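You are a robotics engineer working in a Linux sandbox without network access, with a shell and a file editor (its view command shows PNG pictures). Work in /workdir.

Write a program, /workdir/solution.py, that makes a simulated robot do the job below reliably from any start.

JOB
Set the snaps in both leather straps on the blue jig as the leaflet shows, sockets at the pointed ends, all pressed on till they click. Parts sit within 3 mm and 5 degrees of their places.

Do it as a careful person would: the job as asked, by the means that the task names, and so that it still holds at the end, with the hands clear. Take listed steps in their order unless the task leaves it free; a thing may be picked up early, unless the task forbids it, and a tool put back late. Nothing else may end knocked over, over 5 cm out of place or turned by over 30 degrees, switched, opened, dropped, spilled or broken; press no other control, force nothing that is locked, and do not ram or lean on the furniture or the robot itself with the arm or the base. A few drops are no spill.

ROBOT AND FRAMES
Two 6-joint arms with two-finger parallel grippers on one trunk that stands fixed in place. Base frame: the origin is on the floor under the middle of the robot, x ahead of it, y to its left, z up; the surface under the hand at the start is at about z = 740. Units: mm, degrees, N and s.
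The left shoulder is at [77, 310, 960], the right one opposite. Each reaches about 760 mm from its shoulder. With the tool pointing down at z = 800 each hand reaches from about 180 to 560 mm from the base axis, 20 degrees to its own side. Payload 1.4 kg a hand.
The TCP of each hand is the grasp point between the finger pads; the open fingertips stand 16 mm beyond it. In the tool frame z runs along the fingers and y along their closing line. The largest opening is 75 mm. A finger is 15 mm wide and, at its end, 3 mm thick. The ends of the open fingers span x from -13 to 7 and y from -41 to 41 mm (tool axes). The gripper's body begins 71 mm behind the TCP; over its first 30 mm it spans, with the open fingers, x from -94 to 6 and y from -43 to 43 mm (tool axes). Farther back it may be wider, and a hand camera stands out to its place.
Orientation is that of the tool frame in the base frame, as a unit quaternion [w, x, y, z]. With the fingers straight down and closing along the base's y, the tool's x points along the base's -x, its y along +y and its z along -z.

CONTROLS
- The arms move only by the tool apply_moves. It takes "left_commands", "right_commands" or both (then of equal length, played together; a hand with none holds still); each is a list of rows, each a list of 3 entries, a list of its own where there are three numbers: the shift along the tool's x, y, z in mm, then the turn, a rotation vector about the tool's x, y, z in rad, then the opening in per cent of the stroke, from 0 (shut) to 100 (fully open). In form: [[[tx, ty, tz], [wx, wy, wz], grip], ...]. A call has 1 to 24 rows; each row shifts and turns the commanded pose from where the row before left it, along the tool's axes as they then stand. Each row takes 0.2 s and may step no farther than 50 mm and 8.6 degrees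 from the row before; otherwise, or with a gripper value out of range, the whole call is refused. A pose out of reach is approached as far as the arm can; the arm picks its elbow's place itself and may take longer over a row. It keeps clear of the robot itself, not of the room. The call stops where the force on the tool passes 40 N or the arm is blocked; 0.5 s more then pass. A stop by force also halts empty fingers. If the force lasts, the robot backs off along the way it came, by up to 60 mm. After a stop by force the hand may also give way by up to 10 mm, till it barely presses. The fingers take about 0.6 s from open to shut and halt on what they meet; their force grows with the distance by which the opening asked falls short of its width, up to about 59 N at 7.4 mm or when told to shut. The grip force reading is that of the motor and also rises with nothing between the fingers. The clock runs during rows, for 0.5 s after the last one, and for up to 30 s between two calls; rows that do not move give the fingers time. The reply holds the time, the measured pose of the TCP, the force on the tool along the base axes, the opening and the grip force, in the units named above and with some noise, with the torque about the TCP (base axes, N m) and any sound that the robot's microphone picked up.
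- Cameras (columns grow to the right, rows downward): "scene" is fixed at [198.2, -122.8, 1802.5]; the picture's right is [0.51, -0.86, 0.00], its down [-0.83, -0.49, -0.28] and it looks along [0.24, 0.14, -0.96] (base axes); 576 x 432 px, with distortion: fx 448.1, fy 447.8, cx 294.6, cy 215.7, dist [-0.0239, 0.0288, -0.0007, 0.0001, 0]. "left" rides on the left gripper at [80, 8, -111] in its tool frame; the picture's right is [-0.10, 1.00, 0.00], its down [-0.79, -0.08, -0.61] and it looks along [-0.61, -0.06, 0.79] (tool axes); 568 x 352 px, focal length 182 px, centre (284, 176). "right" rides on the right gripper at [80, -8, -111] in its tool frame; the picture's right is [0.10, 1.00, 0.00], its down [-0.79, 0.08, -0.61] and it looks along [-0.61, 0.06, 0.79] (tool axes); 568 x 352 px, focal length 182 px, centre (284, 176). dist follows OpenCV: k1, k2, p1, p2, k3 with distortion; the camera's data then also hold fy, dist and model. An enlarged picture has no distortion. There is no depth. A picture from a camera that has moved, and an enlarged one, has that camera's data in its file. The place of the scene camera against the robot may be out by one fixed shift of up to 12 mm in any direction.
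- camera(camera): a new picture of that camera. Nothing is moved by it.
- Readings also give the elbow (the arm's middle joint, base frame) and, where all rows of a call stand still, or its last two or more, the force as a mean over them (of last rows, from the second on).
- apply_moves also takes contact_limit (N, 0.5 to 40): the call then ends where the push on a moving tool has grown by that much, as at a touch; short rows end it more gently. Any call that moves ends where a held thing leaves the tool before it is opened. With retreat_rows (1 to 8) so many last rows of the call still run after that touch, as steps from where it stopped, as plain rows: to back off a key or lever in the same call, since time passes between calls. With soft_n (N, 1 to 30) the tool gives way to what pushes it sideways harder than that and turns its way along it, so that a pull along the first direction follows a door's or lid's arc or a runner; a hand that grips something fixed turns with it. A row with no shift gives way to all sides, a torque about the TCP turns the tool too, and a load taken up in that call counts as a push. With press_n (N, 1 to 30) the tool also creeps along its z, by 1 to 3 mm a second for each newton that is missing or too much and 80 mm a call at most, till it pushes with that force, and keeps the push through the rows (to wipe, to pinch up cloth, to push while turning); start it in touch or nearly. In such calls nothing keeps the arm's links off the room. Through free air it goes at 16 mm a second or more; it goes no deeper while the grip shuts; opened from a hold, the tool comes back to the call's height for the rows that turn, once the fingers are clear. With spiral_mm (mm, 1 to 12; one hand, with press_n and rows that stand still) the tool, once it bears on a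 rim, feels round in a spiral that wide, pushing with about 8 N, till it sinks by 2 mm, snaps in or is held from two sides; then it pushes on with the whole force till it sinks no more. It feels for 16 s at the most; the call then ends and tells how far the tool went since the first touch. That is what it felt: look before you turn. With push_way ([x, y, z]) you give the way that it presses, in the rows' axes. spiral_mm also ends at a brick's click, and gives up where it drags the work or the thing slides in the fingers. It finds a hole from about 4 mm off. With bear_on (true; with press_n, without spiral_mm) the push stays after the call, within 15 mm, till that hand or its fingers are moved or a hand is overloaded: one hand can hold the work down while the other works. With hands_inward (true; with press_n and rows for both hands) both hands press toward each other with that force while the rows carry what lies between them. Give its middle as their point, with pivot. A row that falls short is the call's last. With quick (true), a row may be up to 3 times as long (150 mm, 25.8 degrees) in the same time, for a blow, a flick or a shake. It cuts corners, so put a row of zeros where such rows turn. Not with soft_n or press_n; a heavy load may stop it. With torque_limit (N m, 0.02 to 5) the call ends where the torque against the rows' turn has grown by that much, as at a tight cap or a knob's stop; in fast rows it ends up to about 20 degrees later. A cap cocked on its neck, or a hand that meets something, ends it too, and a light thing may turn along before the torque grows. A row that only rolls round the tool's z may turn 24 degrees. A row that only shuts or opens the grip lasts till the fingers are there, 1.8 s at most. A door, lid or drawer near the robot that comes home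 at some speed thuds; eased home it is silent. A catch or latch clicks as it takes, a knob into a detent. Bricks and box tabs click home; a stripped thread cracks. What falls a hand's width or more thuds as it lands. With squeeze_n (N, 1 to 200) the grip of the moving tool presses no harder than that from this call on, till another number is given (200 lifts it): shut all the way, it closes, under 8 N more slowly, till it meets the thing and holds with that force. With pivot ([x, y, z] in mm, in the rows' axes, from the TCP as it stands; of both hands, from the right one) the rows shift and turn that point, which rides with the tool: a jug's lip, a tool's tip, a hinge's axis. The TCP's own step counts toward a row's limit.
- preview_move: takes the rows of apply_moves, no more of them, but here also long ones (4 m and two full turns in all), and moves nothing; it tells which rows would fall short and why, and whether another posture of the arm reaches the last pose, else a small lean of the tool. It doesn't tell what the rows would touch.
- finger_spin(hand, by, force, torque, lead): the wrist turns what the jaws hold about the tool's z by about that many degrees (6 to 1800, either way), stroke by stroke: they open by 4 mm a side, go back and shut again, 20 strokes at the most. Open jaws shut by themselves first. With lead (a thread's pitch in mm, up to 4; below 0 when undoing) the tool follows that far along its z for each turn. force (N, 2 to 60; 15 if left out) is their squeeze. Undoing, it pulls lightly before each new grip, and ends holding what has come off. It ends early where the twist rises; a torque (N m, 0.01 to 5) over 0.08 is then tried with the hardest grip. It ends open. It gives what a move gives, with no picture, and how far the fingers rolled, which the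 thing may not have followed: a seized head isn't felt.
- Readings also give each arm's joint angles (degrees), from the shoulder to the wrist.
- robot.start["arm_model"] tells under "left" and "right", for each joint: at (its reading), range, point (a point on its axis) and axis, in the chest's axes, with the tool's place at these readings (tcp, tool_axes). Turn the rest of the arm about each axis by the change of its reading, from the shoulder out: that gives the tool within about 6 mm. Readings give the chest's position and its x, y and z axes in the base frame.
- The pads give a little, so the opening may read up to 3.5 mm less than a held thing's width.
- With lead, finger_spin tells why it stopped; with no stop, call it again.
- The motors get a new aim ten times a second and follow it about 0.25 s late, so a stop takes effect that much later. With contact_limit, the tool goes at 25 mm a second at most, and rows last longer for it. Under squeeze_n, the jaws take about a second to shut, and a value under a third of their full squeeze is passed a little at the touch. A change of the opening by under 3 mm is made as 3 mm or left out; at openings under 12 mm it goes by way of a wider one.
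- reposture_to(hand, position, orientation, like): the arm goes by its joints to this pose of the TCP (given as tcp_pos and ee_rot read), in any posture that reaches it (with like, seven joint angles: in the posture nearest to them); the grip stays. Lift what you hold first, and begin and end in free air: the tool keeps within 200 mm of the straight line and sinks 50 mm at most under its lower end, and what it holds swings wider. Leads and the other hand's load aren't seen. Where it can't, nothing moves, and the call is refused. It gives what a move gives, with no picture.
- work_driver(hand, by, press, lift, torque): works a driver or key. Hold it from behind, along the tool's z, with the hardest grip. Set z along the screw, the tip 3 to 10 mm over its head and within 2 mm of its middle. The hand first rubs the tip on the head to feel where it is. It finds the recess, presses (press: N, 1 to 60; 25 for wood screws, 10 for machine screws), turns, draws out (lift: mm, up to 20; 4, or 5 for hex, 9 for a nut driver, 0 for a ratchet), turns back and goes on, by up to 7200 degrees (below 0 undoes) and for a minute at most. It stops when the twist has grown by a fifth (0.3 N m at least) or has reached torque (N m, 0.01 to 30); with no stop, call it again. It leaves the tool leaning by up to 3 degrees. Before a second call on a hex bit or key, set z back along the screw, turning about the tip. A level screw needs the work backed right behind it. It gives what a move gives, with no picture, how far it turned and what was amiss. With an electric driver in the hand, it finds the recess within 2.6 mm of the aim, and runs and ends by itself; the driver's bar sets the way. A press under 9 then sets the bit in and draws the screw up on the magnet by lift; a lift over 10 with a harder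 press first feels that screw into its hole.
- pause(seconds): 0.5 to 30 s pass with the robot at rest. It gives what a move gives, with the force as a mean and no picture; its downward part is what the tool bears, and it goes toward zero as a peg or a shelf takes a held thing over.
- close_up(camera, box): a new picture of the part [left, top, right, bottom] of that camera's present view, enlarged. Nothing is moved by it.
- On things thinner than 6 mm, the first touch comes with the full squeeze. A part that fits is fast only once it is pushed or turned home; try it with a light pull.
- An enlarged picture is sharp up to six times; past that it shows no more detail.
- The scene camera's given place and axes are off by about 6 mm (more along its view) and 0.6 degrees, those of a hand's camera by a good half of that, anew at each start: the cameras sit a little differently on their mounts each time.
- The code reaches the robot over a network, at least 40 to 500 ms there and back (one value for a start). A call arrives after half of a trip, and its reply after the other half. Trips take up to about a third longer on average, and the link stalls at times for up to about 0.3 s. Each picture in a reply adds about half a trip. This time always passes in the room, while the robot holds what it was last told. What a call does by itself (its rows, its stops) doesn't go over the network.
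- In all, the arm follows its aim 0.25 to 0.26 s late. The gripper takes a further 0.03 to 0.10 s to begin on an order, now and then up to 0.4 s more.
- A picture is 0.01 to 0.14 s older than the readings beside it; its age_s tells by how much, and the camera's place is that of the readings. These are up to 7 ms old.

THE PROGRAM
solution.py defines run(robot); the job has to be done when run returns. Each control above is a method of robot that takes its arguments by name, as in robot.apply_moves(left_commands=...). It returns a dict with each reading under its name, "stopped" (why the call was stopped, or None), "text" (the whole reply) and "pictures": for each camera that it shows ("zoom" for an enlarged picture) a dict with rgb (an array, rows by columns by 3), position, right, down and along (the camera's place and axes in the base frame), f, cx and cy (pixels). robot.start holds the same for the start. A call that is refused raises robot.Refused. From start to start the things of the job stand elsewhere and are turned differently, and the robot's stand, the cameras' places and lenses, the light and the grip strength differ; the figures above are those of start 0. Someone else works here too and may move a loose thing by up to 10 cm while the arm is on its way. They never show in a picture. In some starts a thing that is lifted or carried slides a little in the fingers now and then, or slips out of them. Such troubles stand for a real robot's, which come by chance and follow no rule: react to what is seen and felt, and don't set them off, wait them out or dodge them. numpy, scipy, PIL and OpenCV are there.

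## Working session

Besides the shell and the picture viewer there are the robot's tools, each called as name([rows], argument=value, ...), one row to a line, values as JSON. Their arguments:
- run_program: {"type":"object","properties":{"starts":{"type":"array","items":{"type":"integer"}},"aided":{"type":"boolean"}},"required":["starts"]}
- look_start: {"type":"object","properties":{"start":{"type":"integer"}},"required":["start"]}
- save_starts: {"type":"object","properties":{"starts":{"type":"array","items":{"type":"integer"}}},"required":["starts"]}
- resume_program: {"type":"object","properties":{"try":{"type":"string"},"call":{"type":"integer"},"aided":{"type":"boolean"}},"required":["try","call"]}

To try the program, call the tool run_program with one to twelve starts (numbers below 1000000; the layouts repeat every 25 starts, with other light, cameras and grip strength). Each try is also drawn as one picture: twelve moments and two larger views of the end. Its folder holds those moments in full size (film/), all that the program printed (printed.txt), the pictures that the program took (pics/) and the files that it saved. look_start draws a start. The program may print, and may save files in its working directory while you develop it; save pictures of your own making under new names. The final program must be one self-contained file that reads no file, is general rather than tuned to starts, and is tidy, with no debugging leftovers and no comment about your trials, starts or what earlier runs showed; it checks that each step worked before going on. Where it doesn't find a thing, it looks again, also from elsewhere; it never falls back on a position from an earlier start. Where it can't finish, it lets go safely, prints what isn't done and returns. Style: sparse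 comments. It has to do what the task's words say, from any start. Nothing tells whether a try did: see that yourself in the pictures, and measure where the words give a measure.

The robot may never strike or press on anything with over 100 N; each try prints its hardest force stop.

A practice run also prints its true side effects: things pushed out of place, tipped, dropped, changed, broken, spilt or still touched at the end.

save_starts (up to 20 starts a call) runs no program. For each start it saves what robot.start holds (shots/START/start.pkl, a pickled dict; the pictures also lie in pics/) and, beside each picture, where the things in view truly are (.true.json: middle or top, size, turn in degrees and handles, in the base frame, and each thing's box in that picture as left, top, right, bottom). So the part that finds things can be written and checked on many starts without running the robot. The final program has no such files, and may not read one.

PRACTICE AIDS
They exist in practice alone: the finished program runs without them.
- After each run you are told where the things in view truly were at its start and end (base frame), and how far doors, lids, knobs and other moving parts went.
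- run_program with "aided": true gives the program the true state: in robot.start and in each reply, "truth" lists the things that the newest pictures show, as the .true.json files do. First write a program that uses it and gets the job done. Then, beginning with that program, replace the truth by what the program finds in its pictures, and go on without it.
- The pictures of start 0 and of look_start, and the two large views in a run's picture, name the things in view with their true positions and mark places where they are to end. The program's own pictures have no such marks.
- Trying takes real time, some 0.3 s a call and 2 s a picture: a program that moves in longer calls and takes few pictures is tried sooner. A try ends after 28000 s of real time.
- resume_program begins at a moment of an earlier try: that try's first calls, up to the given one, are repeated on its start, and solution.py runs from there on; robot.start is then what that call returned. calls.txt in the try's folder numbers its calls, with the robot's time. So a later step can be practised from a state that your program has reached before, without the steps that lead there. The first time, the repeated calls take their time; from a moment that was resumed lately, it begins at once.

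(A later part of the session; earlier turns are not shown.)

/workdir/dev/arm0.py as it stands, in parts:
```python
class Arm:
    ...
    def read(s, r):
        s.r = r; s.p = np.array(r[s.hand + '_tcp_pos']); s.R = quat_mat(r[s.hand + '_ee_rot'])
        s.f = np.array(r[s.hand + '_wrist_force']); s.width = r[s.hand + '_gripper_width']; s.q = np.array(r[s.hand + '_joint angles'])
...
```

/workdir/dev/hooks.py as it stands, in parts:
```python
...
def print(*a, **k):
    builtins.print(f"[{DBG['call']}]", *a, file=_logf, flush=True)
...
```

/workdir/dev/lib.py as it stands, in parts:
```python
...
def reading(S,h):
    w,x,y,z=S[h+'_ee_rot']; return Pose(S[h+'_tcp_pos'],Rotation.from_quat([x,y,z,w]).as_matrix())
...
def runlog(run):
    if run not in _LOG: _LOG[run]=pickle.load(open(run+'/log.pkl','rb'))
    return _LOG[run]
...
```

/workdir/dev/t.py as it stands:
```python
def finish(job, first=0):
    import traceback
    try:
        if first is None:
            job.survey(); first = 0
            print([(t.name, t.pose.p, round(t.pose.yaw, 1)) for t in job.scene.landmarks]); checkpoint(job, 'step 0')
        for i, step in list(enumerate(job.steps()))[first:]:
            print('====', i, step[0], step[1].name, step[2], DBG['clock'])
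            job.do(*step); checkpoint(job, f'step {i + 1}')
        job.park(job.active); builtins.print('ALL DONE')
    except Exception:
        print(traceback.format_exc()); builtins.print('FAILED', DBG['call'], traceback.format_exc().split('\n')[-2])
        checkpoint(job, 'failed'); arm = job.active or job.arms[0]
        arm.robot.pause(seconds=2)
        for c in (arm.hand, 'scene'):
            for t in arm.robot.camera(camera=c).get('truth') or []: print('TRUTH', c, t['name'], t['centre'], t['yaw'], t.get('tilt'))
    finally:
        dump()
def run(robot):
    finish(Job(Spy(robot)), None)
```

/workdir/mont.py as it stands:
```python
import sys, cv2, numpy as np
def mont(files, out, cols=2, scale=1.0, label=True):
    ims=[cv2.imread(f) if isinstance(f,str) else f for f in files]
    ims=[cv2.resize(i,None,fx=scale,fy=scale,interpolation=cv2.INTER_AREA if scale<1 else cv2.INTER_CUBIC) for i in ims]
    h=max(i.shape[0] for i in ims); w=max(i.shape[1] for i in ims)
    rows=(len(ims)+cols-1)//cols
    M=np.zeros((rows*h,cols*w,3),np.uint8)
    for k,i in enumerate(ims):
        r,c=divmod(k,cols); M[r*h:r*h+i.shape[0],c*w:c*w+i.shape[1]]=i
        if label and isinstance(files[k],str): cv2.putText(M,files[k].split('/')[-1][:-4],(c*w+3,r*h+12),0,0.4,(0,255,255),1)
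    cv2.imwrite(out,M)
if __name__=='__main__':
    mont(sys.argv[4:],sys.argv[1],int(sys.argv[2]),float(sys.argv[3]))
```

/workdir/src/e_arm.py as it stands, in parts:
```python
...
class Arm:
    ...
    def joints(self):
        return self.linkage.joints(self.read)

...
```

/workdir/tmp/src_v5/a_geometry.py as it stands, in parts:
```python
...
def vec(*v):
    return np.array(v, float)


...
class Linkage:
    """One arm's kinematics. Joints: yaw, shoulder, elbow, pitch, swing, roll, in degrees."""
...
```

```bash
cd /workdir && cat dev/lib.py | head -60; cat dev/replay.py; grep -lc "robot's body" runs/*/log.txt | head -50; grep -h "plan\|on table" runs/032_start11/log.txt | head
```

```text
import sys,pickle,glob,json,time; sys.path.insert(0,'/workdir')
from mont import mont
for _f in sorted(glob.glob('/workdir/src/*.py')): exec(compile(open(_f).read(),_f,'exec'))
np.set_printoptions(precision=2,suppress=True,linewidth=200)
def overlay(pic,items,scale=2,gamma=.7):
    im=cv2.resize((255*(np.clip(pic.rgb[...,::-1],0,255)/255.)**gamma).astype(np.uint8),None,fx=scale,fy=scale,interpolation=cv2.INTER_CUBIC)
    for uv,col in items:
        for u in np.atleast_2d(uv):
            if abs(u).max()<3000: cv2.circle(im,tuple(int(round(((x+.5)*scale-.5)*16)) for x in u),12,col,-1,cv2.LINE_AA,4)
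    return im
def reading(S,h):
    w,x,y,z=S[h+'_ee_rot']; return Pose(S[h+'_tcp_pos'],Rotation.from_quat([x,y,z,w]).as_matrix())
_PF={}
def picfile(run,call):
    if run not in _PF:
        calls=[int(l.split()[0]) for l in open(run+'/calls.txt') if l.split() and l.split()[-1] in ('camera','close_up')]
        files=sorted([f for f in glob.glob(run+'/pics/*.png') if int(f.split('/')[-1].split('_')[0])>0],key=lambda f:int(f.split('/')[-1].split('_')[0]))
        _PF[run]=dict(zip(calls[::-1],files[::-1]))
    return _PF[run][call]
def loadpic(run,call,pose,screens=()):
    f=picfile(run,call)
    c=json.load(open(f[:-4]+'.json')); c['rgb']=cv2.imread(f)[...,::-1].copy(); return Picture(c,pose,screens)
def plot(series,name='tmp/a.png',W=1700,H=190):
    ims=[]
    for title,curves in series:
        im=np.full((H,W,3),255,np.uint8); X=np.concatenate([c[0] for c in curves]); Y=np.concatenate([c[1] for c in curves])
        x0,x1,y0,y1=X.min(),X.max(),min(Y.min(),0),max(Y.max(),0); f=lambda x,y:(int(40+(x-x0)/(x1-x0+1e-9)*(W-50)),int(H-10-(y-y0)/(y1-y0+1e-9)*(H-20)))
        cv2.line(im,f(x0,0),f(x1,0),(160,160,160))
        for y in (y0,y1): cv2.putText(im,'%.2f'%y,(0,f(x0,y)[1]+4),0,.38,(0,0,0))
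        for x in np.linspace(x0,x1,11): cv2.putText(im,'%.0f'%x,(f(x,0)[0]-8,H-1),0,.35,(0,0,0))
        for (x,y,*st),col in zip(curves,((200,0,0),(0,0,220),(0,150,0),(150,0,150))):
            P=[f(a,b) for a,b in zip(x,y)]
            if not st: cv2.polylines(im,[np.array(P,np.int32)],False,col,1,cv2.LINE_AA)
            for p in P: cv2.circle(im,p,2,col,-1)
        cv2.putText(im,title,(60,14),0,.45,(0,0,0)); ims.append(im)
    cv2.imwrite(name,np.vstack(ims))
def residuals(pic,pose,edges,screens=(),scale=3,gamma=.7,reach=3):
    X,uv,ac,st=pic.project(pose,edges); k=sample(pic.without(screens),uv,0)>0; uv,ac,st=uv[k],ac[k],st[k]
    gap,cl=nearest_edges(pic,uv,ac,st,reach); ok=(abs(gap)<.8)&(cl>.4)
    im=overlay(pic,[(uv[ok],(0,255,0)),(uv[~ok&(cl>.4)],(0,0,255)),(uv[cl<=.4],(255,0,255))],scale,gamma)
    for u,g,a,c in zip(uv,gap,ac,cl):
        if c>.4: cv2.line(im,tuple(((u+.5)*scale-.5).round().astype(int).tolist()),tuple(((u+g*a*3+.5)*scale-.5).round().astype(int).tolist()),(0,255,255),1)
    return im
_LOG={}
def runlog(run):
    if run not in _LOG: _LOG[run]=pickle.load(open(run+'/log.pkl','rb'))
    return _LOG[run]
def camjson(run,call): return camera_pose(json.load(open(picfile(run,call)[:-4]+'.json')))
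def view(run,call,thing='jig'):
    """picture in the thing's frame, from the nearest logged fit"""
    D=runlog(run); v=min((v for v in D['views'] if v['thing']==thing and not v.get('held')),key=lambda v:abs(v['call']-call))
    read=Pose(*v['read']); rm=read.inv*camjson(run,v['call']); now=camjson(run,call)*rm.inv
    tool=(read*Pose(*v['rel'])).inv*now
    return loadpic(run,call,tool*Pose(*v['mount']),[tool(b) for b in gripper(v['w'])])
STRAP_SCREENS=[Pose((0,y,3.8))(STRAPS[m].corners) for m,y in ROWS.items()]
import sys,os; sys.path.insert(0,'/workdir/dev')
exec(open('/workdir/dev/lib.py').read())
os.makedirs('/workdir/tmp/rp',exist_ok=True); os.system('rm -rf /workdir/tmp/rp/dbg'); os.chdir('/workdir/tmp/rp')
exec(open('/workdir/dev/hooks.py').read()); exec(open('/workdir/dev/t.py').read())
class End(BaseException): pass
class Fake:
    Refused=Exception
    def __init__(s,run,until=10**9):
        s.run='/workdir/runs/'+run; s.D=pickle.load(open(s.run+'/log.pkl','rb')); s.start=s.D['start']; s.until=until
    def __getattr__(s,name):
        def f(**k):
            n=DBG['call']+1
            if n>s.until or n not in s.D['replies']: raise End()
            was,_,r=s.D['replies'][n]
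            if was!=name: builtins.print('DIVERGED at',n,was,name); raise End()
            for p in r.get('pictures',{}).values():
                if name in ('camera','close_up'): p['rgb']=cv2.imread(picfile(s.run,n))[...,::-1].copy()
            return r
        return f
def replay(run,ck,step,until):
    fake=Fake(run,until); job=restore(f'{fake.run}/ck_{ck}.pkl',fake) if ck else Job(Spy(fake))
    try: finish(job,step)
    except End: pass
    return job
def truth(run,call):
    return {(t['name'],i):(t['centre'],t['yaw'],t.get('tilt')) for i,t in enumerate(pickle.load(open('/workdir/runs/'+run+'/log.pkl','rb'))['replies'][call][2].get('truth') or [])}
runs/019_start2/log.txt
runs/019_start3/log.txt
runs/027_start11/log.txt
runs/027_start3/log.txt
runs/030_start10/log.txt
runs/032_start11/log.txt
[69]  on table [-4.69 -1.15  6.47]
[388] plan left 24.0 -40 [  0.   -13.28   7.28] (array([340. , -35. , 743.5]), np.float64(-59.99999999999999))
[407] on table [3.82 0.1  1.15]
[412] plan right 52.0 0 [-16.87   0.    13.3 ] None
[441] plan left 24.0 -40 [-96.74 -13.76   7.68] (array([320. , 105. , 743.5]), np.float64(-135.0))
[465] on table [-0.97 -3.24 -3.18]
[469] plan left 52.0 0 [16.32 -0.   13.54] None
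[743] plan left 52.0 0 [16.32 -0.   13.54] None
[913] plan left 52.0 0 [16.32 -0.   13.54] None
[1083] plan left 52.0 0 [16.32 -0.   13.54] None
```

```bash
cd /workdir && cat src/c_things.py
```

```text
# ---------------------------------------------------------------- the things of the job

TABLE = 740.
HOLES, STANDS = (-85, -43, 43, 85), (-75, -25, 25, 75)
ROWS = {'brass': 24, 'nickel': -30}
POCKET_DEPTH, PEDESTAL, RAILS, LEATHER, STRAP_TOP = 3.6, 8., 14., 3.5, 3.8
WARM, BRIGHT = vec(1, 0, -1), vec(1, 1, 1) / 3


class Slab:
    """A flat thing; its frame lies in its top face. Its blocks are boxes that the hands keep clear of."""

    def __init__(self, name, outline, height, colour, step, farthest, bevel=0.):
        self.name, self.outline, self.height, self.farthest = name, outline, height, farthest
        creased, contour = height > 5, outline - bevel * np.sign(outline)
        self.edges = np.vstack([polygon(contour, 0, step=step, face=height, under=.7 * creased),
                                polygon(contour, -height, step=step, face=-height, over=3.5 * creased)]
                               + [polygon(outline, 0, step=-BRIGHT, face=height, over=.7)] * creased)
        self.corners = solid(outline, -height, 0)
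        self.blocks = [(self.corners.min(0), self.corners.max(0))]
        self.paint = [(colour, outline, 1, -1), ('table', outline, -.7, 0)]


def jig_shape():
    shape = Slab('jig', rectangle(-135, 135, -59, 59), 15.8, 'blue', WARM, 680)
    fence = [segment(vec(-135 * way, y, z), vec(135 * way, y, z), **looks) for way, y, z, looks in (
        (1, 53.5, 5.5, dict(step=-WARM, face=5.5, under=.7)), (1, 53.5, 0, dict(step=BRIGHT / 3 - WARM, face=-5.5, over=.7)),
        (1, 53.5, 5.5, dict(step=-BRIGHT, face=5.5, over=3.5)), (-1, 59.1, 5.5, dict(step=-WARM, face=21.3, under=.7)),
        (-1, 59.1, 5.5, dict(step=-BRIGHT, face=21.3, over=.7)), (-1, 59.1, 0, dict(step=-WARM, face=-5.5, over=3.5)))]
    x, y, z = shape.edges[:, :3].T
    fenced, labelled = (y > 58.5) & (z == 0), (y < -58.5) & (abs(x) < 48) & (shape.edges[:, 14] > 0)
    shape.edges = np.vstack([shape.edges[~fenced & ~labelled], *fence])
    shape.paint.append(('red', rectangle(-135, 135, 53, 59), 4, 2))
    shape.blocks.append(((-135, 53, 0), (135, 59, 6)))
    return shape


def board_shape():
    shape = Slab('board', rectangle(-105, 105, -55, 55), 12., 'wood', -WARM, 720, bevel=.5)
    shape.blocks += [((x - 6, y - 6, 0), (x + 6, y + 6, PEDESTAL)) for x in STANDS for y in (-26, 26)]
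    return shape


def strap_shape(colour):
    outline = vec([-125.5, -3], [-110, -16], [108, -16], [108, 16], [-110, 16], [-125.5, 3])
    shape = Slab(colour + ' strap', outline, LEATHER, colour, -WARM if colour == 'brown' else BRIGHT, 880)
    seams = [segment(vec(-100, y, .3), vec(100, y, .3), step=BRIGHT, thread=True) for y in (-13.25, 13.25)]
    holes = [circle(vec(x, 0, 0), 2.9, 12) for x in HOLES]
    ends = shape.edges[abs(shape.edges[:, 7]) < .95]
    shape.edges = np.vstack([shape.edges if colour == 'brown' else ends, *seams, *holes])
    return shape


class Turned:
    """A turned part, from its profile (radius, height) up the outside and in to the axis; its frame lies in its foot.

    Tiers (radius, height) are what the hands keep clear of; tilts are those at which it comes to rest.
    """

    def __init__(self, name, profile, tiers=(), tilts=()):
        self.name, self.profile, self.tilts = name, vec(*profile), tilts
        self.radius, self.height = self.profile.max(0)
        self.rings = np.vstack([circle(z * UP, r, int(12 + 4 * r)) for r, z in profile if r])
        self.corners = self.rings[::4, :3]
        self.middle = UP * np.mean([z for r, z in profile if r == self.radius])
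        self.blocks = [((-r, -r, 0), (r, r, z)) for r, z in tiers]

    def resting(self, R, X):
        """The pose in which it lies, so turned, on a surface at X."""
        return Pose(X - R @ self.middle * [1, 1, 0] - (self.corners @ R[2]).min() * UP, R)

    def edges(self, eye):
        """The rings and upright outlines that can be seen from a point in the part's frame."""
        side = unit(np.cross(UP, eye))
        walls = [edge_rows(s * r * side + np.outer(np.arange(z + .3, top, .6), UP), UP, s * side)
                 for (r, z), (above, top) in zip(self.profile, self.profile[1:]) if r == above and top > z + 1 for s in (-1, 1)]
        rows = np.vstack([self.rings, *walls])
        sight = rows[:, None, :3] + np.arange(.4, 16, .4)[:, None] * unit(eye)
        section = np.c_[norm(sight[..., :2], axis=2).ravel(), sight[..., 2].ravel()]
        body = np.zeros((200, 300), np.uint8)
        cv2.fillPoly(body, [np.round(np.vstack([[0, 0], self.profile]) * 10).astype(np.int32)], 1)
        blocked = sample(cv2.erode(body, np.ones((3, 3))), section.reshape(len(rows), -1, 2) * 10, cv2.INTER_NEAREST)
        return rows[~blocked.any(1)]


JIG = jig_shape()
POCKETS = vec(*product(HOLES, ROWS.values(), [0]))
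POCKET, FILLED_POCKET = circle(0, 10.6, 20, step=BRIGHT), circle(0, 10.3, 20, step=-WARM)
BOARD = board_shape()
STRAPS = {'brass': strap_shape('brown'), 'nickel': strap_shape('black')}
STRAP_ENDS = vec([HOLES[0], 0, 0], [HOLES[-1], 0, 0])
# The rails, their crossbar and the leaflet's stand, from the brown strap as it lies on them.
RACK = [((-74, -24.5, -18), (-62, 86, -3.5)), ((54, -24.5, -18), (66, 86, -3.5)), ((-68, 16, -18), (60, 46, -11)),
        ((-300, 90, -18), (300, 300, 40)), ((-300, 110, 40), (300, 300, 300))]
CAP = Turned('cap', [(8.6, 0), (10, 1.15), (10, 2.95), (9.25, 3.85), (7.75, 3.85), (7.4, 3.3), (2.25, 3.3), (2.25, 13), (1.2, 14), (0, 14)],
             [(9, 3.8), (2.2, 14)], (0, 128))
SOCKET = Turned('socket', [(9.5, 0), (9.5, 4.9), (8.45, 6.2), (6.85, 6.2), (6.1, 5.4), (6.1, 1.5), (2.5, 1.5), (2.5, 0)], [(8.5, 6.2)], (0, 90, 180))
STUD = Turned('stud', [(9.5, 0), (9.5, 1.4), (8.9, 2), (5, 2), (5, 4.8), (5.7, 6.2), (4.7, 8), (2.5, 8), (2.5, 0)],
              [(8.5, 2), (5, 8)], (0, 128, 180))
MOUTH = Turned('pocket', [(10.6, POCKET_DEPTH), (0, POCKET_DEPTH)])
POST = Turned('post', [(2.25, 0), (2.25, 5.8), (1.2, 6.8), (0, 6.8)])


def tumbles(tilts, step):
    """Ways that a turned part may lie."""
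    return [about(2, way) @ about(1, tilt) for tilt in tilts
            for way in np.linspace(0, 360, max(1, round(360 / step * np.sin(np.radians(tilt)))), endpoint=False)]


def gripper(opening):
    """Convex bodies that together cover the fingers and the palm, in the tool frame."""
    tip = [(7, -.3, 16.5), (7, 3.3, 16.5), (-6, -.3, 16.5), (-6, 3.3, 16.5), (7, -.3, -14), (7, 10.5, -14), (-28, -.3, -14)]
    root = [(7, -.3, -12), (7, 10, -12), (-26, -.3, -12), (7, -.3, -68), (7, 26, -55), (7, 26, -68), (-94, -.3, -72)]
    fingers = [(vec(*body) + [0, opening / 2, 0]) * [1, side, 1] for body in (tip, root) for side in (-1, 1)]
    return fingers + [solid(rectangle(-94, 8, -45, 45), -120, -63)]


def skin(opening):
    """Points all over the hand, with its camera and its motor, in the tool frame."""
    z = np.r_[-70:0:10, 0:17:4]
    back = np.interp(z, (-70, -14, 16), (-94, -28, -5))
    thick = np.interp(z, (-58, -14, 16), (26, 10.5, 3))
    fingers = [(x, side * (opening / 2 + t), z) for z, b, t in zip(z, back, thick)
               for x in np.linspace(b, 7, 6) for side in (-1, 1)]
    palm = [(x, y, -71) for x in np.linspace(-94, 6, 8) for y in (-43, -20, 0, 20, 43)]
    return np.vstack([fingers, palm, solid(rectangle(-135, -94, -35, 35), -190, -110), solid(rectangle(65, 100, -25, 25), -130, -100)])


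class Obstacles:
    """Boxes, each given by a frame and two corners."""

    def __init__(self, boxes):
        self.R = np.array([frame.R for frame, _, _ in boxes])
        self.low, self.high = (np.array([box[i] + box[0].p @ box[0].R for box in boxes])[:, None] for i in (1, 2))

    def clearance(self, X):
        """Least distance of points from them; negative inside one."""
        Y = X @ self.R
        beyond = np.maximum(self.low - Y, Y - self.high)
        return (norm(np.maximum(beyond, 0), axis=2) + np.minimum(beyond.max(2), 0)).min()


class Thing:
    """Something that lies on the table, rests on another thing or rides in a hand."""

    def __init__(self, shape, pose, base=None, metal=None):
        self.shape, self.metal, self.name = shape, metal, f'{metal} {shape.name}' if metal else shape.name
        self.put(pose, base)

    def put(self, pose, base=None):
        self.base, self.local, self.astray = base, base.pose.inv * pose if base else pose, False

    @property
    def pose(self):
        return self.base.pose * self.local if self.base else self.local

    @property
    def corners(self):
        return self.pose(self.shape.corners)

    def lose(self):
        self.put(self.pose)
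        self.astray = True
```

```bash
cd /workdir && cat > tmp/body.py <<'E'
exec(open('/workdir/dev/lib.py').read())
for run in '019_start2 019_start3 027_start11 027_start3 030_start10 032_start11'.split():
    D=runlog('runs/'+run); S=D.get('start')
    if 'replies' not in D: print(run,'no replies'); continue
    last=-99
    for c,(name,k,r) in D['replies'].items():
        if "robot's body" in r['text']:
            if c-last<25: continue
            last=c
            h='left' if 'left_commands' in k else 'right'
            t=reading(r,h); L=Linkage(S['arm_model'][h],vec(*S['chest position']))
            B=L.BALLS; gap=norm(np.maximum(t(B[:,:3])[:,::2]-L.BODY,0),axis=1)-B[:,3]
            print(run,c,h,t.p,'z',t.R[:,2],'x',t.R[:,0],'q',L.joints(t),'gap',gap,'w',r[h+'_gripper_width'],[l for l in r['text'].split('\n') if 'body' in l][0][-45:])
            if c>800: break
E
python3 tmp/body.py; sed -n 395,412p runs/032_start11/log.txt | cut -c1-200
```

```text
019_start2 no replies
019_start3 no replies
027_start11 no replies
027_start3 no replies
030_start10 386 right [ 311.6 -328.9  758.7] z [ 0.68  0.42 -0.6 ] x [-0.51  0.86  0.02] q [-40.36  34.48 142.38 -19.11  49.63  29.87] gap [139.48  96.19 112.31  65.12 105.72  21.16  32.22] w 15.8 bot's body; short by 10.0 mm and 0.0 degrees)
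032_start11 472 left [297.5  98.1 791.9] z [ 0.37  0.22 -0.9 ] x [-0.77 -0.48 -0.43] q [-46.06  20.03 113.44  40.11  24.76 -76.43] gap [120.45  91.34  89.23 135.95 143.2   17.13 117.48] w 51.7 obot's body; short by 4.0 mm and 0.0 degrees)
032_start11 497 left [296.4  98.8 790.9] z [ 0.37  0.22 -0.9 ] x [-0.77 -0.48 -0.43] q [-46.09  20.08 113.65  40.03  24.72 -76.5 ] gap [119.32  90.31  88.17 134.94 142.14  16.21 116.35] w 51.7 obot's body; short by 5.0 mm and 0.0 degrees)
032_start11 522 left [296.   99.2 790.3] z [ 0.37  0.22 -0.9 ] x [-0.77 -0.48 -0.43] q [-46.1   20.26 113.54  40.23  24.74 -76.57] gap [118.87  89.99  87.93 134.74 141.9   16.06 116.08] w 51.7 obot's body; short by 5.0 mm and 0.0 degrees)
032_start11 547 left [295.5  99.8 789.7] z [ 0.37  0.22 -0.9 ] x [-0.77 -0.47 -0.43] q [-46.18  20.28 113.73  40.08  24.9  -76.54] gap [118.39  89.45  87.3  133.99 141.23  15.37 115.08] w 51.7 obot's body; short by 4.0 mm and 0.0 degrees)
032_start11 572 left [295.4  99.9 789.4] z [ 0.37  0.22 -0.9 ] x [-0.77 -0.47 -0.43] q [-46.18  20.3  113.79  40.    24.9  -76.54] gap [118.29  89.35  87.15 133.85 141.07  15.27 114.81] w 51.7 obot's body; short by 5.0 mm and 0.0 degrees)
032_start11 598 left [295.3 100.  789.2] z [ 0.37  0.23 -0.9 ] x [-0.77 -0.47 -0.43] q [-46.21  20.39 113.72  40.1   24.95 -76.59] gap [118.19  89.27  87.06 133.78 140.98  15.23 114.67] w 51.7 obot's body; short by 7.0 mm and 1.0 degrees)
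032_start11 623 left [295.2 100.1 789. ] z [ 0.37  0.23 -0.9 ] x [-0.77 -0.47 -0.43] q [-46.21  20.4  113.77  40.04  24.95 -76.59] gap [118.09  89.17  86.93 133.65 140.84  15.13 114.47] w 51.7 obot's body; short by 7.0 mm and 0.0 degrees)
032_start11 648 left [294.6 101.4 782.6] z [ 0.36  0.23 -0.9 ] x [-0.77 -0.48 -0.43] q [-46.04  21.72 113.71  39.53  24.82 -76.82] gap [117.32  88.88  86.09 133.43 139.91  15.61 111.57] w 51.7 obot's body; short by 7.0 mm and 0.0 degrees)
032_start11 673 left [294.9 101.3 782.4] z [ 0.36  0.23 -0.9 ] x [-0.77 -0.48 -0.43] q [-46.01  21.8  113.66  39.5   24.82 -76.79] gap [117.62  89.18  86.36 133.71 140.17  15.91 111.69] w 51.7 obot's body; short by 7.0 mm and 0.0 degrees)
032_start11 698 left [295.1 101.2 782.1] z [ 0.36  0.23 -0.9 ] x [-0.77 -0.48 -0.43] q [-46.    21.89 113.62  39.44  24.81 -76.78] gap [117.82  89.38  86.52 133.88 140.32  16.11 111.67] w 51.7 obot's body; short by 6.0 mm and 0.0 degrees)
032_start11 724 left [295.2 101.2 781.9] z [ 0.36  0.23 -0.9 ] x [-0.77 -0.48 -0.43] q [-45.99  21.93 113.62  39.39  24.81 -76.76] gap [117.92  89.48  86.59 133.96 140.38  16.21 111.63] w 51.7 obot's body; short by 8.0 mm and 0.0 degrees)
032_start11 749 left [294.5 100.5 793.2] z [ 0.35  0.24 -0.9 ] x [-0.77 -0.48 -0.43] q [-46.14  20.2  112.66  42.36  24.78 -77.09] gap [117.18  88.86  87.88 134.86 142.02  15.83 118.43] w 51.7 obot's body; short by 7.0 mm and 1.0 degrees)
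032_start11 774 left [293.8 101.1 792. ] z [ 0.36  0.23 -0.9 ] x [-0.77 -0.48 -0.43] q [-46.14  20.15 113.1   41.82  24.73 -76.94] gap [116.49  88.13  86.99 133.89 141.09  14.94 117.05] w 51.7 obot's body; short by 5.0 mm and 0.0 degrees)
032_start11 799 left [293.  101.6 791.2] z [ 0.35  0.24 -0.9 ] x [-0.77 -0.48 -0.43] q [-46.24  20.29 113.15  41.9   24.85 -77.1 ] gap [115.67  87.36  86.15 133.09 140.24  14.26 116.05] w 51.7 obot's body; short by 6.0 mm and 1.0 degrees)
032_start11 824 left [292.5 102.  790.8] z [ 0.35  0.24 -0.9 ] x [-0.77 -0.47 -0.43] q [-46.28  20.33 113.22  41.92  24.9  -77.17] gap [115.16  86.88  85.63 132.59 139.72  13.83 115.47] w 51.7 obot's body; short by 7.0 mm and 1.0 degrees)
[451]    reg l black strap track True 0.87/0.98 [-0.19 -0.95  0.31  0.12  0.06  0.04]
[453]    settle 2 2 [ 0.27 -0.18  0.92] room 15
[454]    reg l black strap track True 0.92/0.99 [-0.04 -0.39  0.27  0.04  0.05  0.03]
[454]    settle 2 0 [ 1.23 -1.08  0.96] room 15
[456]    settle 1.5 2 [ 0.48 -0.21 -0.7 ] room 15
[457]    reg l black strap track True 0.82/0.95 [-0.66  1.1  -0.21 -0.02  0.12  0.23]
[457]    settle 1.5 0 [ 0.85  0.22 -1.14] room 15
[457] pinch at [ 0.95  0.03 -0.97] [0.22 0.74 0.71]
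[459] pinched 2.7
[463]    reg l board seek True 0.50/1.00 [-0.61 -0.17  0.99  0.11  0.21 -0.02]
[463]    reg l jig aside True 0.86/0.96 [-0.66  0.89  1.44 -0.31  0.18 -0.16]
[464]    settle 4 1 [-1.17 -0.78 -2.56] room 29
[465] on table [-0.97 -3.24 -3.18]
[469]    reg l jig seek True 0.95/0.99 [-1.63  1.76  0.34  0.26 -0.03  0.35]
[469]  retrieve (np.float64(0.7115875588936371), np.float64(0.8959537572254336), array([376.04, 160.59, 744.15, 235.67,  64.7 , 744.44]), np.float64(0.4801889059139303))
[469] plan left 52.0 0 [16.32 -0.   13.54] None
[471]    reg l black strap seek True 0.93/0.96 [-1.11  2.14 -0.33  0.3  -0.21  0.12]
[471]    reg l jig aside True 0.86/0.91 [-0.27  0.31  0.14 -0.25 -0.2   0.19]
```

```bash
cd /workdir && for r in runs/030_* runs/031_* runs/032_*; do [ $r = runs/032_start11 ] && continue; echo $r $(grep -c "out of reach" $r/log.txt); grep "out of reach" $r/log.txt | cut -c1-230 | head -4; done; grep -h "settle" runs/03[012]_*/log.txt | grep -v "room 8$" | awk '{for(i=1;i<=NF;i++) if($i ~ /^\[/ && i>3){print $(i-1); break}}' | sort -n | uniq -c | head -30
```

```text
runs/030_start10 2
[386]   >> apply_moves ["right hand out of reach, approached as far as the arm can: row 4 (row 4: the arm would meet the robot's body; short by 10.0 mm and 0.0 degrees)"]
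[387]   >> apply_moves ["right hand out of reach, approached as far as the arm can: row 2 (row 2: the arm would meet the robot's body; short by 6.0 mm and 0.0 degrees)"]
runs/030_start16 0
runs/030_start4 0
runs/030_start6 0
runs/030_start8 0
runs/030_start9 0
runs/031_start9 0
runs/032_start1 0
runs/032_start12 0
runs/032_start13 0
runs/032_start19 0
runs/032_start5 0
    789 0
    636 1
    428 2
    176 3
    104 4
     51 5
     43 6
     23 7
      9 8
      6 9
      3 10
      1 11
      3 12
      3 13
      2 14
      1 15
      1 18
     67 20
```

```bash
cd /workdir && for r in runs/032_start{12,19,1}; do echo == $r; grep -n -B22 "turned in the fingers" $r/log.txt | grep -v "reg \|settle" | cut -c1-170; done
```

```text
== runs/032_start12
606-[648]  shut 9.9
608-[650]  held [ 5.6  -0.05 20.97]
612-[658]    measure brass stud [0.04 0.06 0.03] tilt -0.6 score 0.35 bulk 0.68
613-[658]  target 0.3591419 [-1.18  0.1  -0.  ]
616-[662]    measure brass stud [ 0.06 -0.01 -0.01] tilt -0.3 score 0.34 bulk 0.68
617-[662]  target 0.4307413 [-1.26  0.07 -0.  ]
619-[662]  over [-1.96 -2.88 15.39]
620-[663]  down [-0.42 -1.65  8.  ]
622-[666]    measure brass stud [-1.85 -0.19  0.13] tilt 21.2 score 0.19 bulk 0.59
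623-[666]  SEEN brass stud left [5.43 7.68 2.64] lean 26
624-[666]  on axis 6.0
627-[672]    measure brass stud [ 3.79 -0.28  1.26] tilt 53.1 score 0.21 bulk 0.59
628:[672] SETBACK the brass stud has turned in the fingers
== runs/032_start19
619-[713]    measure nickel socket [0.02 0.02 0.04] tilt -1.3 score 0.33 bulk 0.91
620-[713]  target 0.32585037 [-0.77  0.64 -0.  ]
624-[719]    measure nickel socket [0.02 0.01 0.02] tilt -0.1 score 0.36 bulk 0.87
625-[719]  target 0.29207736 [-0.77  0.67 -0.  ]
627-[719]  over [ 3.6  -3.32 15.43]
628-[720]  down [ 0.3  -0.79  4.48]
631-[723]    measure nickel socket [-0.08 -0.04  0.01] tilt -0.1 score 0.37 bulk 0.86
632-[723]  SEEN nickel socket right [ 3.33 -0.39  1.01] lean 10
633-[723]  on axis 4.6
637-[732]    measure nickel socket [-0.04  0.03 -0.11] tilt 1.3 score 0.31 bulk 0.85
638:[732] SETBACK the nickel socket has turned in the fingers
== runs/032_start1
580-[640]   >> apply_moves ['heard: snap']
581-[640]   press 18 1 [ 0.4   0.1  -3.64]
582-[644] CHECKPOINT step 13 1244.4
583-[644] ==== 13 brass stud (85, 24, 3.8) 1244.4
584-[644] pick brass stud left 38.00000000000001
589-[651]    measure brass stud [ 0.04 -0.24  0.03] tilt -0.0 score 0.31 bulk 0.77
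593-[654]  at [0.75 0.32 0.98]
594-[655]  shut 9.2
596-[657]  held [ 8.71 -0.07 20.72]
601-[665]    measure brass stud [ 0.05 -0.02 -0.02] tilt 0.0 score 0.28 bulk 0.67
602:[665] SETBACK the brass stud has turned in the fingers
--
626-[692]  at [ 0.   -1.34  0.48]
627-[693]  shut 9.0
628-[694]  held [ 3.88  0.14 22.15]
632-[701]    measure brass stud [ 0.17  0.03 -0.05] tilt 0.6 score 0.24 bulk 0.64
633-[701]  target 0.3122164 [-0.5  -0.45 -0.  ]
636-[704]    measure brass stud [ 0.03 -0.03 -0.04] tilt 0.3 score 0.26 bulk 0.67
637-[704]  target 0.34957063 [-0.46 -0.51 -0.  ]
639-[704]  over [-1.05  2.48 14.27]
640-[705]  down [-1.    1.33  7.32]
642-[708]    measure brass stud [-0.27 -0.2  -3.24] tilt 30.2 score 0.25 bulk 0.62
643-[708]  SEEN brass stud right [ 3.57 -1.59  3.94] lean 27
644-[708]  on axis 6.3
647-[714]    measure brass stud [-3.46  1.19 -9.06] tilt 5.4 score 0.27 bulk 0.62
648:[714] SETBACK the brass stud has turned in the fingers
```

```bash
cd /workdir && python3 - <<'E'
import glob,cv2,numpy as np
from mont import mont
ims=[]
for run,calls in (('032_start12',(662,666,672)),('032_start1',(704,708,714)),('032_start19',(719,723,732))):
    for c in calls:
        fs=sorted(glob.glob(f'runs/{run}/dbg/{c:04d}_*'))
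        fs=[f for f in fs if 'stud' in f or 'socket' in f]
        ims.append(cv2.imread(fs[0]))
cv2.imwrite('tmp/a.png',np.vstack([np.hstack(ims[i:i+3]) for i in (0,3,6)]))
E
sed -n 628,665p runs/032_start19/log.txt | cut -c1-150
```

```text
[720]  down [ 0.3  -0.79  4.48]
[722]    reg r jig track True 0.88/0.95 [ 0.28 -0.41  0.55  0.06 -0.02 -0.02]
[722]    reg r board aside True 0.98/1.00 [-0.01 -0.02  0.01  0.02 -0.03 -0.03]
[723]    measure nickel socket [-0.08 -0.04  0.01] tilt -0.1 score 0.37 bulk 0.86
[723]  SEEN nickel socket right [ 3.33 -0.39  1.01] lean 10
[723]  on axis 4.6
[730]    settle 1.8 4 [-1.41 -0.02 -0.61] room 49
[731]    reg r jig track True 0.95/0.99 [-0.31  1.18 -0.16 -0.03  0.08  0.14]
[731]    reg r board aside True 0.98/1.00 [-0.03  0.06 -0.02 -0.04 -0.08 -0.01]
[732]    measure nickel socket [-0.04  0.03 -0.11] tilt 1.3 score 0.31 bulk 0.85
[732] SETBACK the nickel socket has turned in the fingers
[732] landing [390. -75. 740.] 0 12 0.554630219747196 1.8894708899742312
[735]    reg r jig seek True 0.74/0.99 [-0.68 -0.43  0.72 -0.07  0.1  -0.11]
[736]    settle 3 1 [-1.22 -1.56 -0.19] room 58
[736]    settle 3 0 [-1.22 -1.56 -0.19] room 58
[737]  on table [-0.15 -0.72  2.14]
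[742]    reg r jig seek True 0.87/0.98 [-0.84  0.59  0.38 -0.14 -0.09  0.12]
[743]  glimpse [391.17 -74.68 742.45]
[744]  identify 0.36 [391.27 -74.8  740.  ] 0 0.91
[746]    reg r jig seek True 0.97/1.00 [ 0.1  -2.11  0.06 -0.17 -0.15 -0.37]
[747]  identify 0.39 [390.48 -75.37 740.  ] 0 0.85
[747] pick nickel socket right 10.000000000000012
[749]    reg r jig seek True 0.66/0.99 0.32/0.90 0.03/0.20 0.23/0.88 0.17/0.34 [-1.7   1.02  1.01 -0.06  0.04  0.29]
[751]    settle 2.5 1 [-0.71 -0.76  1.43] room 52
[751]    settle 2.5 0 [-0.71 -0.76  1.43] room 52
[752]    measure nickel socket [-0.43  0.96  1.96] tilt -0.9 score 0.32 bulk 0.90
[757]    settle 1.5 5 [-0.44  0.64 -0.47] room 55
[758]  table 0.37488906488022167 741.80412461579
[761]    settle [1.8 1.8 1.8] 1 [-0.11  0.1   0.3 ] room 54
[762]    settle (1.4, 1.4, 1) 0 [-0.03 -0.2   0.55] room 54
[762]  at [ 0.06 -0.22  0.56]
[763]  shut 17.4
[764]  held [ 2.04  0.17 19.43]
[768]    reg r jig seek True 0.95/0.99 [ 1.26 -0.01  0.04  0.04  0.03  0.04]
[768]    reg r board aside True 0.99/1.00 [-0.16  0.16 -0.06 -0.09 -0.19 -0.  ]
[770]    settle 1.8 2 [-0.84 -0.11 -0.38] room 49
[771]    reg r jig track True 0.97/1.00 [ 0.23 -0.24  0.26  0.08  0.01 -0.01]
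[771]    reg r board aside True 0.98/1.00 [-0.07  0.03 -0.02 -0.01 -0.07 -0.03]
```

View /workdir/tmp/a.png

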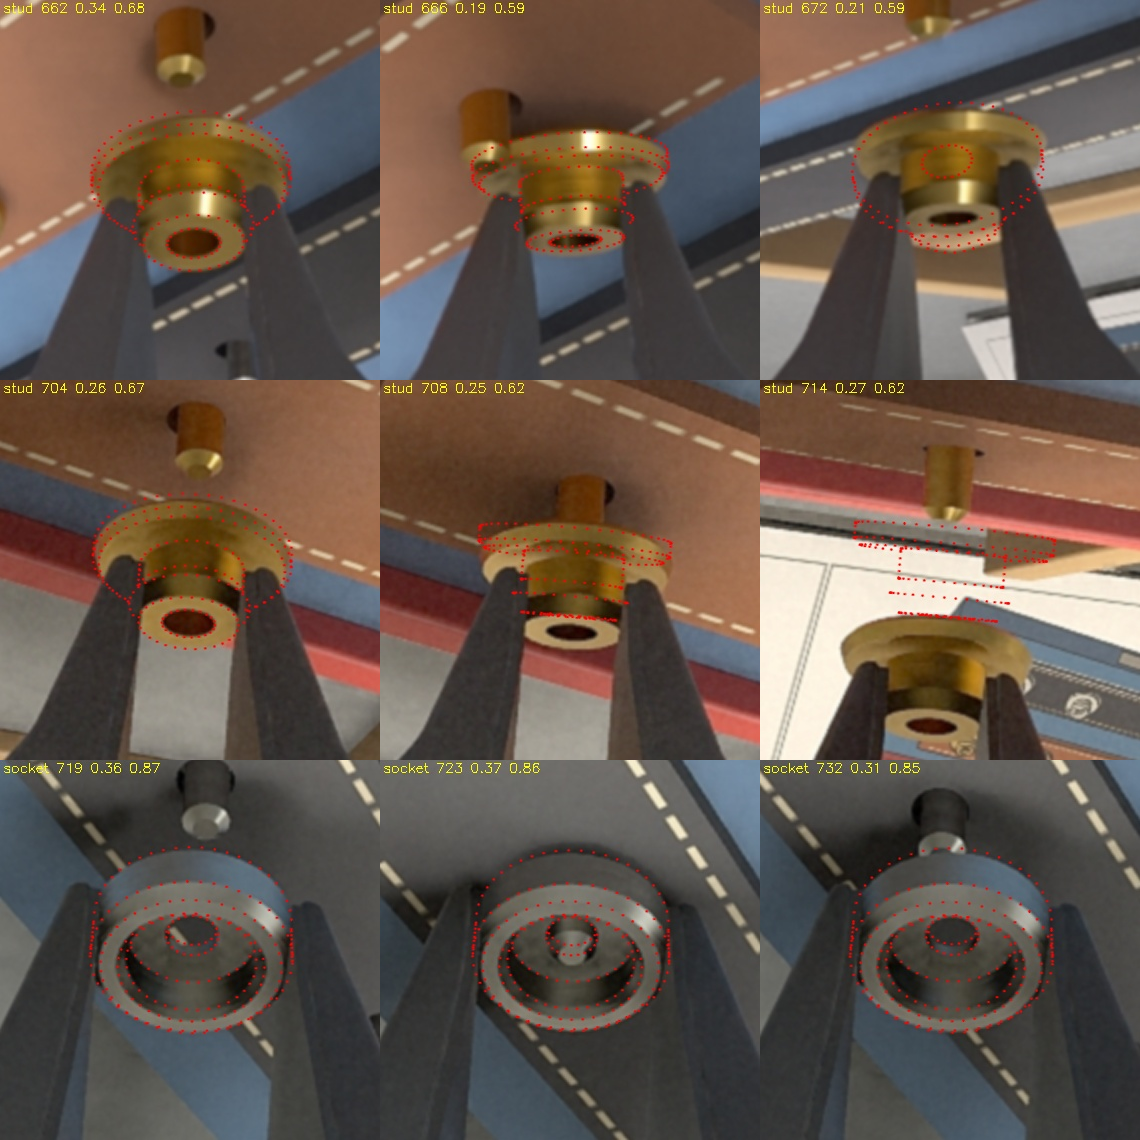

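```bash
cd /workdir && cat > tmp/land.py <<'E'
import re,glob,sys,numpy as np
np.set_printoptions(precision=1,suppress=True,linewidth=200)
num=lambda s:np.array([float(x) for x in re.findall(r'-?\d+\.?\d*(?:e-?\d+)?',s)])
rows=[]
for run in sorted(sum((glob.glob(f'runs/{r}_*') for r in sys.argv[1:]),[])):
    cur=None; name=''
    for l in open(run+'/log.txt'):
        c,_,t=l.partition('] ')
        t=t.strip()
        if t.startswith('===='): name=t.split()[3]; n=0
        if name not in('socket','stud'): continue
        if t.startswith('down'): cur=dict(run=run[5:],call=c[1:],name=name,n=n,down=num(t),seen=None,axis=None,press=[],tilt=None); rows.append(cur); n+=1
        elif cur is None: continue
        elif t.startswith('measure') and cur['seen'] is None: cur['tilt']=num(t.split('tilt')[1])[0]
        elif t.startswith('SEEN') and cur['seen'] is None: cur['seen']=num(t)
        elif t.startswith('on axis') and cur['axis'] is None: cur['axis']=num(t)[0]
        elif t.startswith('press'): cur['press'].append(num(t)[:2])
for r in rows:
    ok=bool(r['press']) and r['press'][-1][1]>0
    r['ok']=ok
    if not ok or r['down'][2]>5.5: print(r['run'],r['call'],r['name'],r['n'],'down',r['down'],'seen',r['seen'],'axis',r['axis'],'tilt',r['tilt'],'OK' if ok else '--',[int(p[0]) for p in r['press']])
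print(len(rows),sum(r['ok'] for r in rows),'first',sum(r['n']==0 for r in rows),sum(r['ok'] and r['n']==0 for r in rows))
print('axis ok',np.percentile([r['axis'] for r in rows if r['ok'] and r['axis'] is not None],[0,10,50,90,100]))
E
python3 tmp/land.py 030 032
```

```text
030_start10 505 socket 0 down [-0.7  0.   7.5] seen None axis None tilt 0.0 OK [3, 7, 11, 18, 24]
030_start10 652 stud 0 down [-0.3 -0.2  2.7] seen [ 4.4  0.1  2.2 16. ] axis None tilt -21.3 -- [3, 7, 11, 18, 24, 29, 33]
030_start16 563 socket 0 down [0.3 0.6 5.5] seen None axis None tilt -0.5 OK [3, 7, 11, 18, 24]
030_start16 664 stud 0 down [-0.1  0.5  6.9] seen None axis None tilt -0.1 OK [3, 7, 11, 18]
030_start4 670 stud 0 down [-0.9  0.7  6. ] seen [ 1.5 -1.1  4.2  8. ] axis None tilt -21.3 -- [3, 7, 11, 18, 24, 29, 33]
030_start4 746 stud 1 down [-1.1 -0.   5.3] seen [-0.8 -0.3  3.9  6. ] axis None tilt -4.6 -- [3, 7, 11, 18, 24, 29, 33]
030_start4 810 stud 2 down [-0.6  0.   5.6] seen [-0.3 -0.8  6.2  8. ] axis None tilt -0.2 -- [3, 7, 11]
030_start4 840 stud 3 down [-0.2 -1.   5.9] seen [ 0.  -0.7  6.3  5. ] axis None tilt -0.1 -- [3, 7, 11]
030_start4 856 stud 4 down [-0.4  0.1  5.8] seen None axis None tilt -0.4 OK [3, 7, 11]
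030_start4 967 socket 0 down [ 1.1 -0.2  5.7] seen None axis None tilt -0.2 OK [3, 7, 11, 18, 24]
030_start6 595 stud 0 down [ 0.2 -1.3  4.1] seen [ 3.7 -1.   3.9 30. ] axis None tilt -0.4 -- [3, 7, 11, 18, 24, 29, 33]
030_start6 623 stud 1 down [ 1.6 -0.1  4.1] seen [ 3.1  0.5  3.6 32. ] axis None tilt -0.4 -- [3, 7, 11, 18, 24, 29, 33]
030_start6 662 stud 2 down [0.8 0.1 3.6] seen [ 2.5 -0.3  3.4 31. ] axis None tilt -0.2 -- [3, 7, 11, 18, 24, 29, 33]
030_start6 684 stud 3 down [-0.   1.   3.3] seen [-0.   1.   0.7 30. ] axis None tilt -24.2 -- [3, 7, 11, 18, 24, 29, 33]
030_start6 911 stud 0 down [ 1.1 -1.6  8.3] seen None axis None tilt -0.4 OK [3, 7, 11, 18, 24]
030_start8 512 stud 0 down [-0.3  0.2  6. ] seen None axis None tilt -0.2 OK [3, 7, 11, 18]
032_start1 592 socket 0 down [-0.5  0.6  5.8] seen [ 2.1  0.8  1.1 29. ] axis 2.4 tilt -0.1 OK [18, 24]
032_start1 705 stud 0 down [-1.   1.3  7.3] seen [ 3.6 -1.6  3.9 27. ] axis 6.3 tilt 30.2 -- []
032_start1 757 stud 1 down [-0.7  1.1  7.3] seen [ 6.  -0.8  7.2 28. ] axis 11.2 tilt 1.6 -- []
032_start1 785 stud 2 down [ 0.5 -0.5  6.5] seen [-0.8 -0.3  2.1 30. ] axis 1.6 tilt -0.0 OK [18]
032_start12 477 socket 0 down [ 0.5 -1.4  7.7] seen [ 2.1  0.   7.3 10. ] axis 9.8 tilt 12.6 -- []
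032_start12 499 socket 1 down [ 0.5 -0.   6.1] seen [-0.5 -0.2  2.6 23. ] axis 2.2 tilt 0.4 OK [18]
032_start12 606 stud 0 down [ 0.2 -1.   7.4] seen [ 5.1  3.4  7.2 31. ] axis 10.0 tilt 1.2 -- []
032_start12 627 stud 1 down [-1.3 -0.1  6.1] seen [ 0.   0.3  2.  31. ] axis 2.0 tilt -0.1 OK [18, 24, 29]
032_start12 663 stud 0 down [-0.4 -1.6  8. ] seen [ 5.4  7.7  2.6 26. ] axis 6.0 tilt 21.2 -- []
032_start12 714 stud 1 down [1.5 0.1 9.2] seen [ 3.3 -0.6  6.7  9. ] axis 10.6 tilt -20.0 -- []
032_start12 816 socket 0 down [1.1 0.1 4.7] seen [ 2.2 -1.   1.5 11. ] axis 4.0 tilt 0.0 -- []
032_start13 618 stud 0 down [ 0.3 -0.9  5.7] seen [-0.2  1.   1.7 25. ] axis 1.5 tilt -0.7 OK [18]
032_start19 521 socket 0 down [-1.  -1.6  8.7] seen [ 5.1 -1.3  8.2 34. ] axis 10.7 tilt 1.7 -- []
032_start19 720 socket 0 down [ 0.3 -0.8  4.5] seen [ 3.3 -0.4  1.  10. ] axis 4.6 tilt -0.1 -- []
032_start5 636 socket 0 down [-1.   1.   9.5] seen [ 3.9 -0.4  9.7 25. ] axis 12.3 tilt 0.6 -- []
032_start5 654 socket 1 down [0.7 0.2 6.5] seen [-1.8 -0.7  3.5 24. ] axis 2.2 tilt -0.1 OK [18]
032_start5 722 stud 0 down [ 0.6 -0.8  6.1] seen [-0.5  0.5  2.6 10. ] axis 2.0 tilt -1.2 OK [18, 24]
99 80 first 80 69
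axis ok [0.9 1.5 2.1 2.9 3.4]
```

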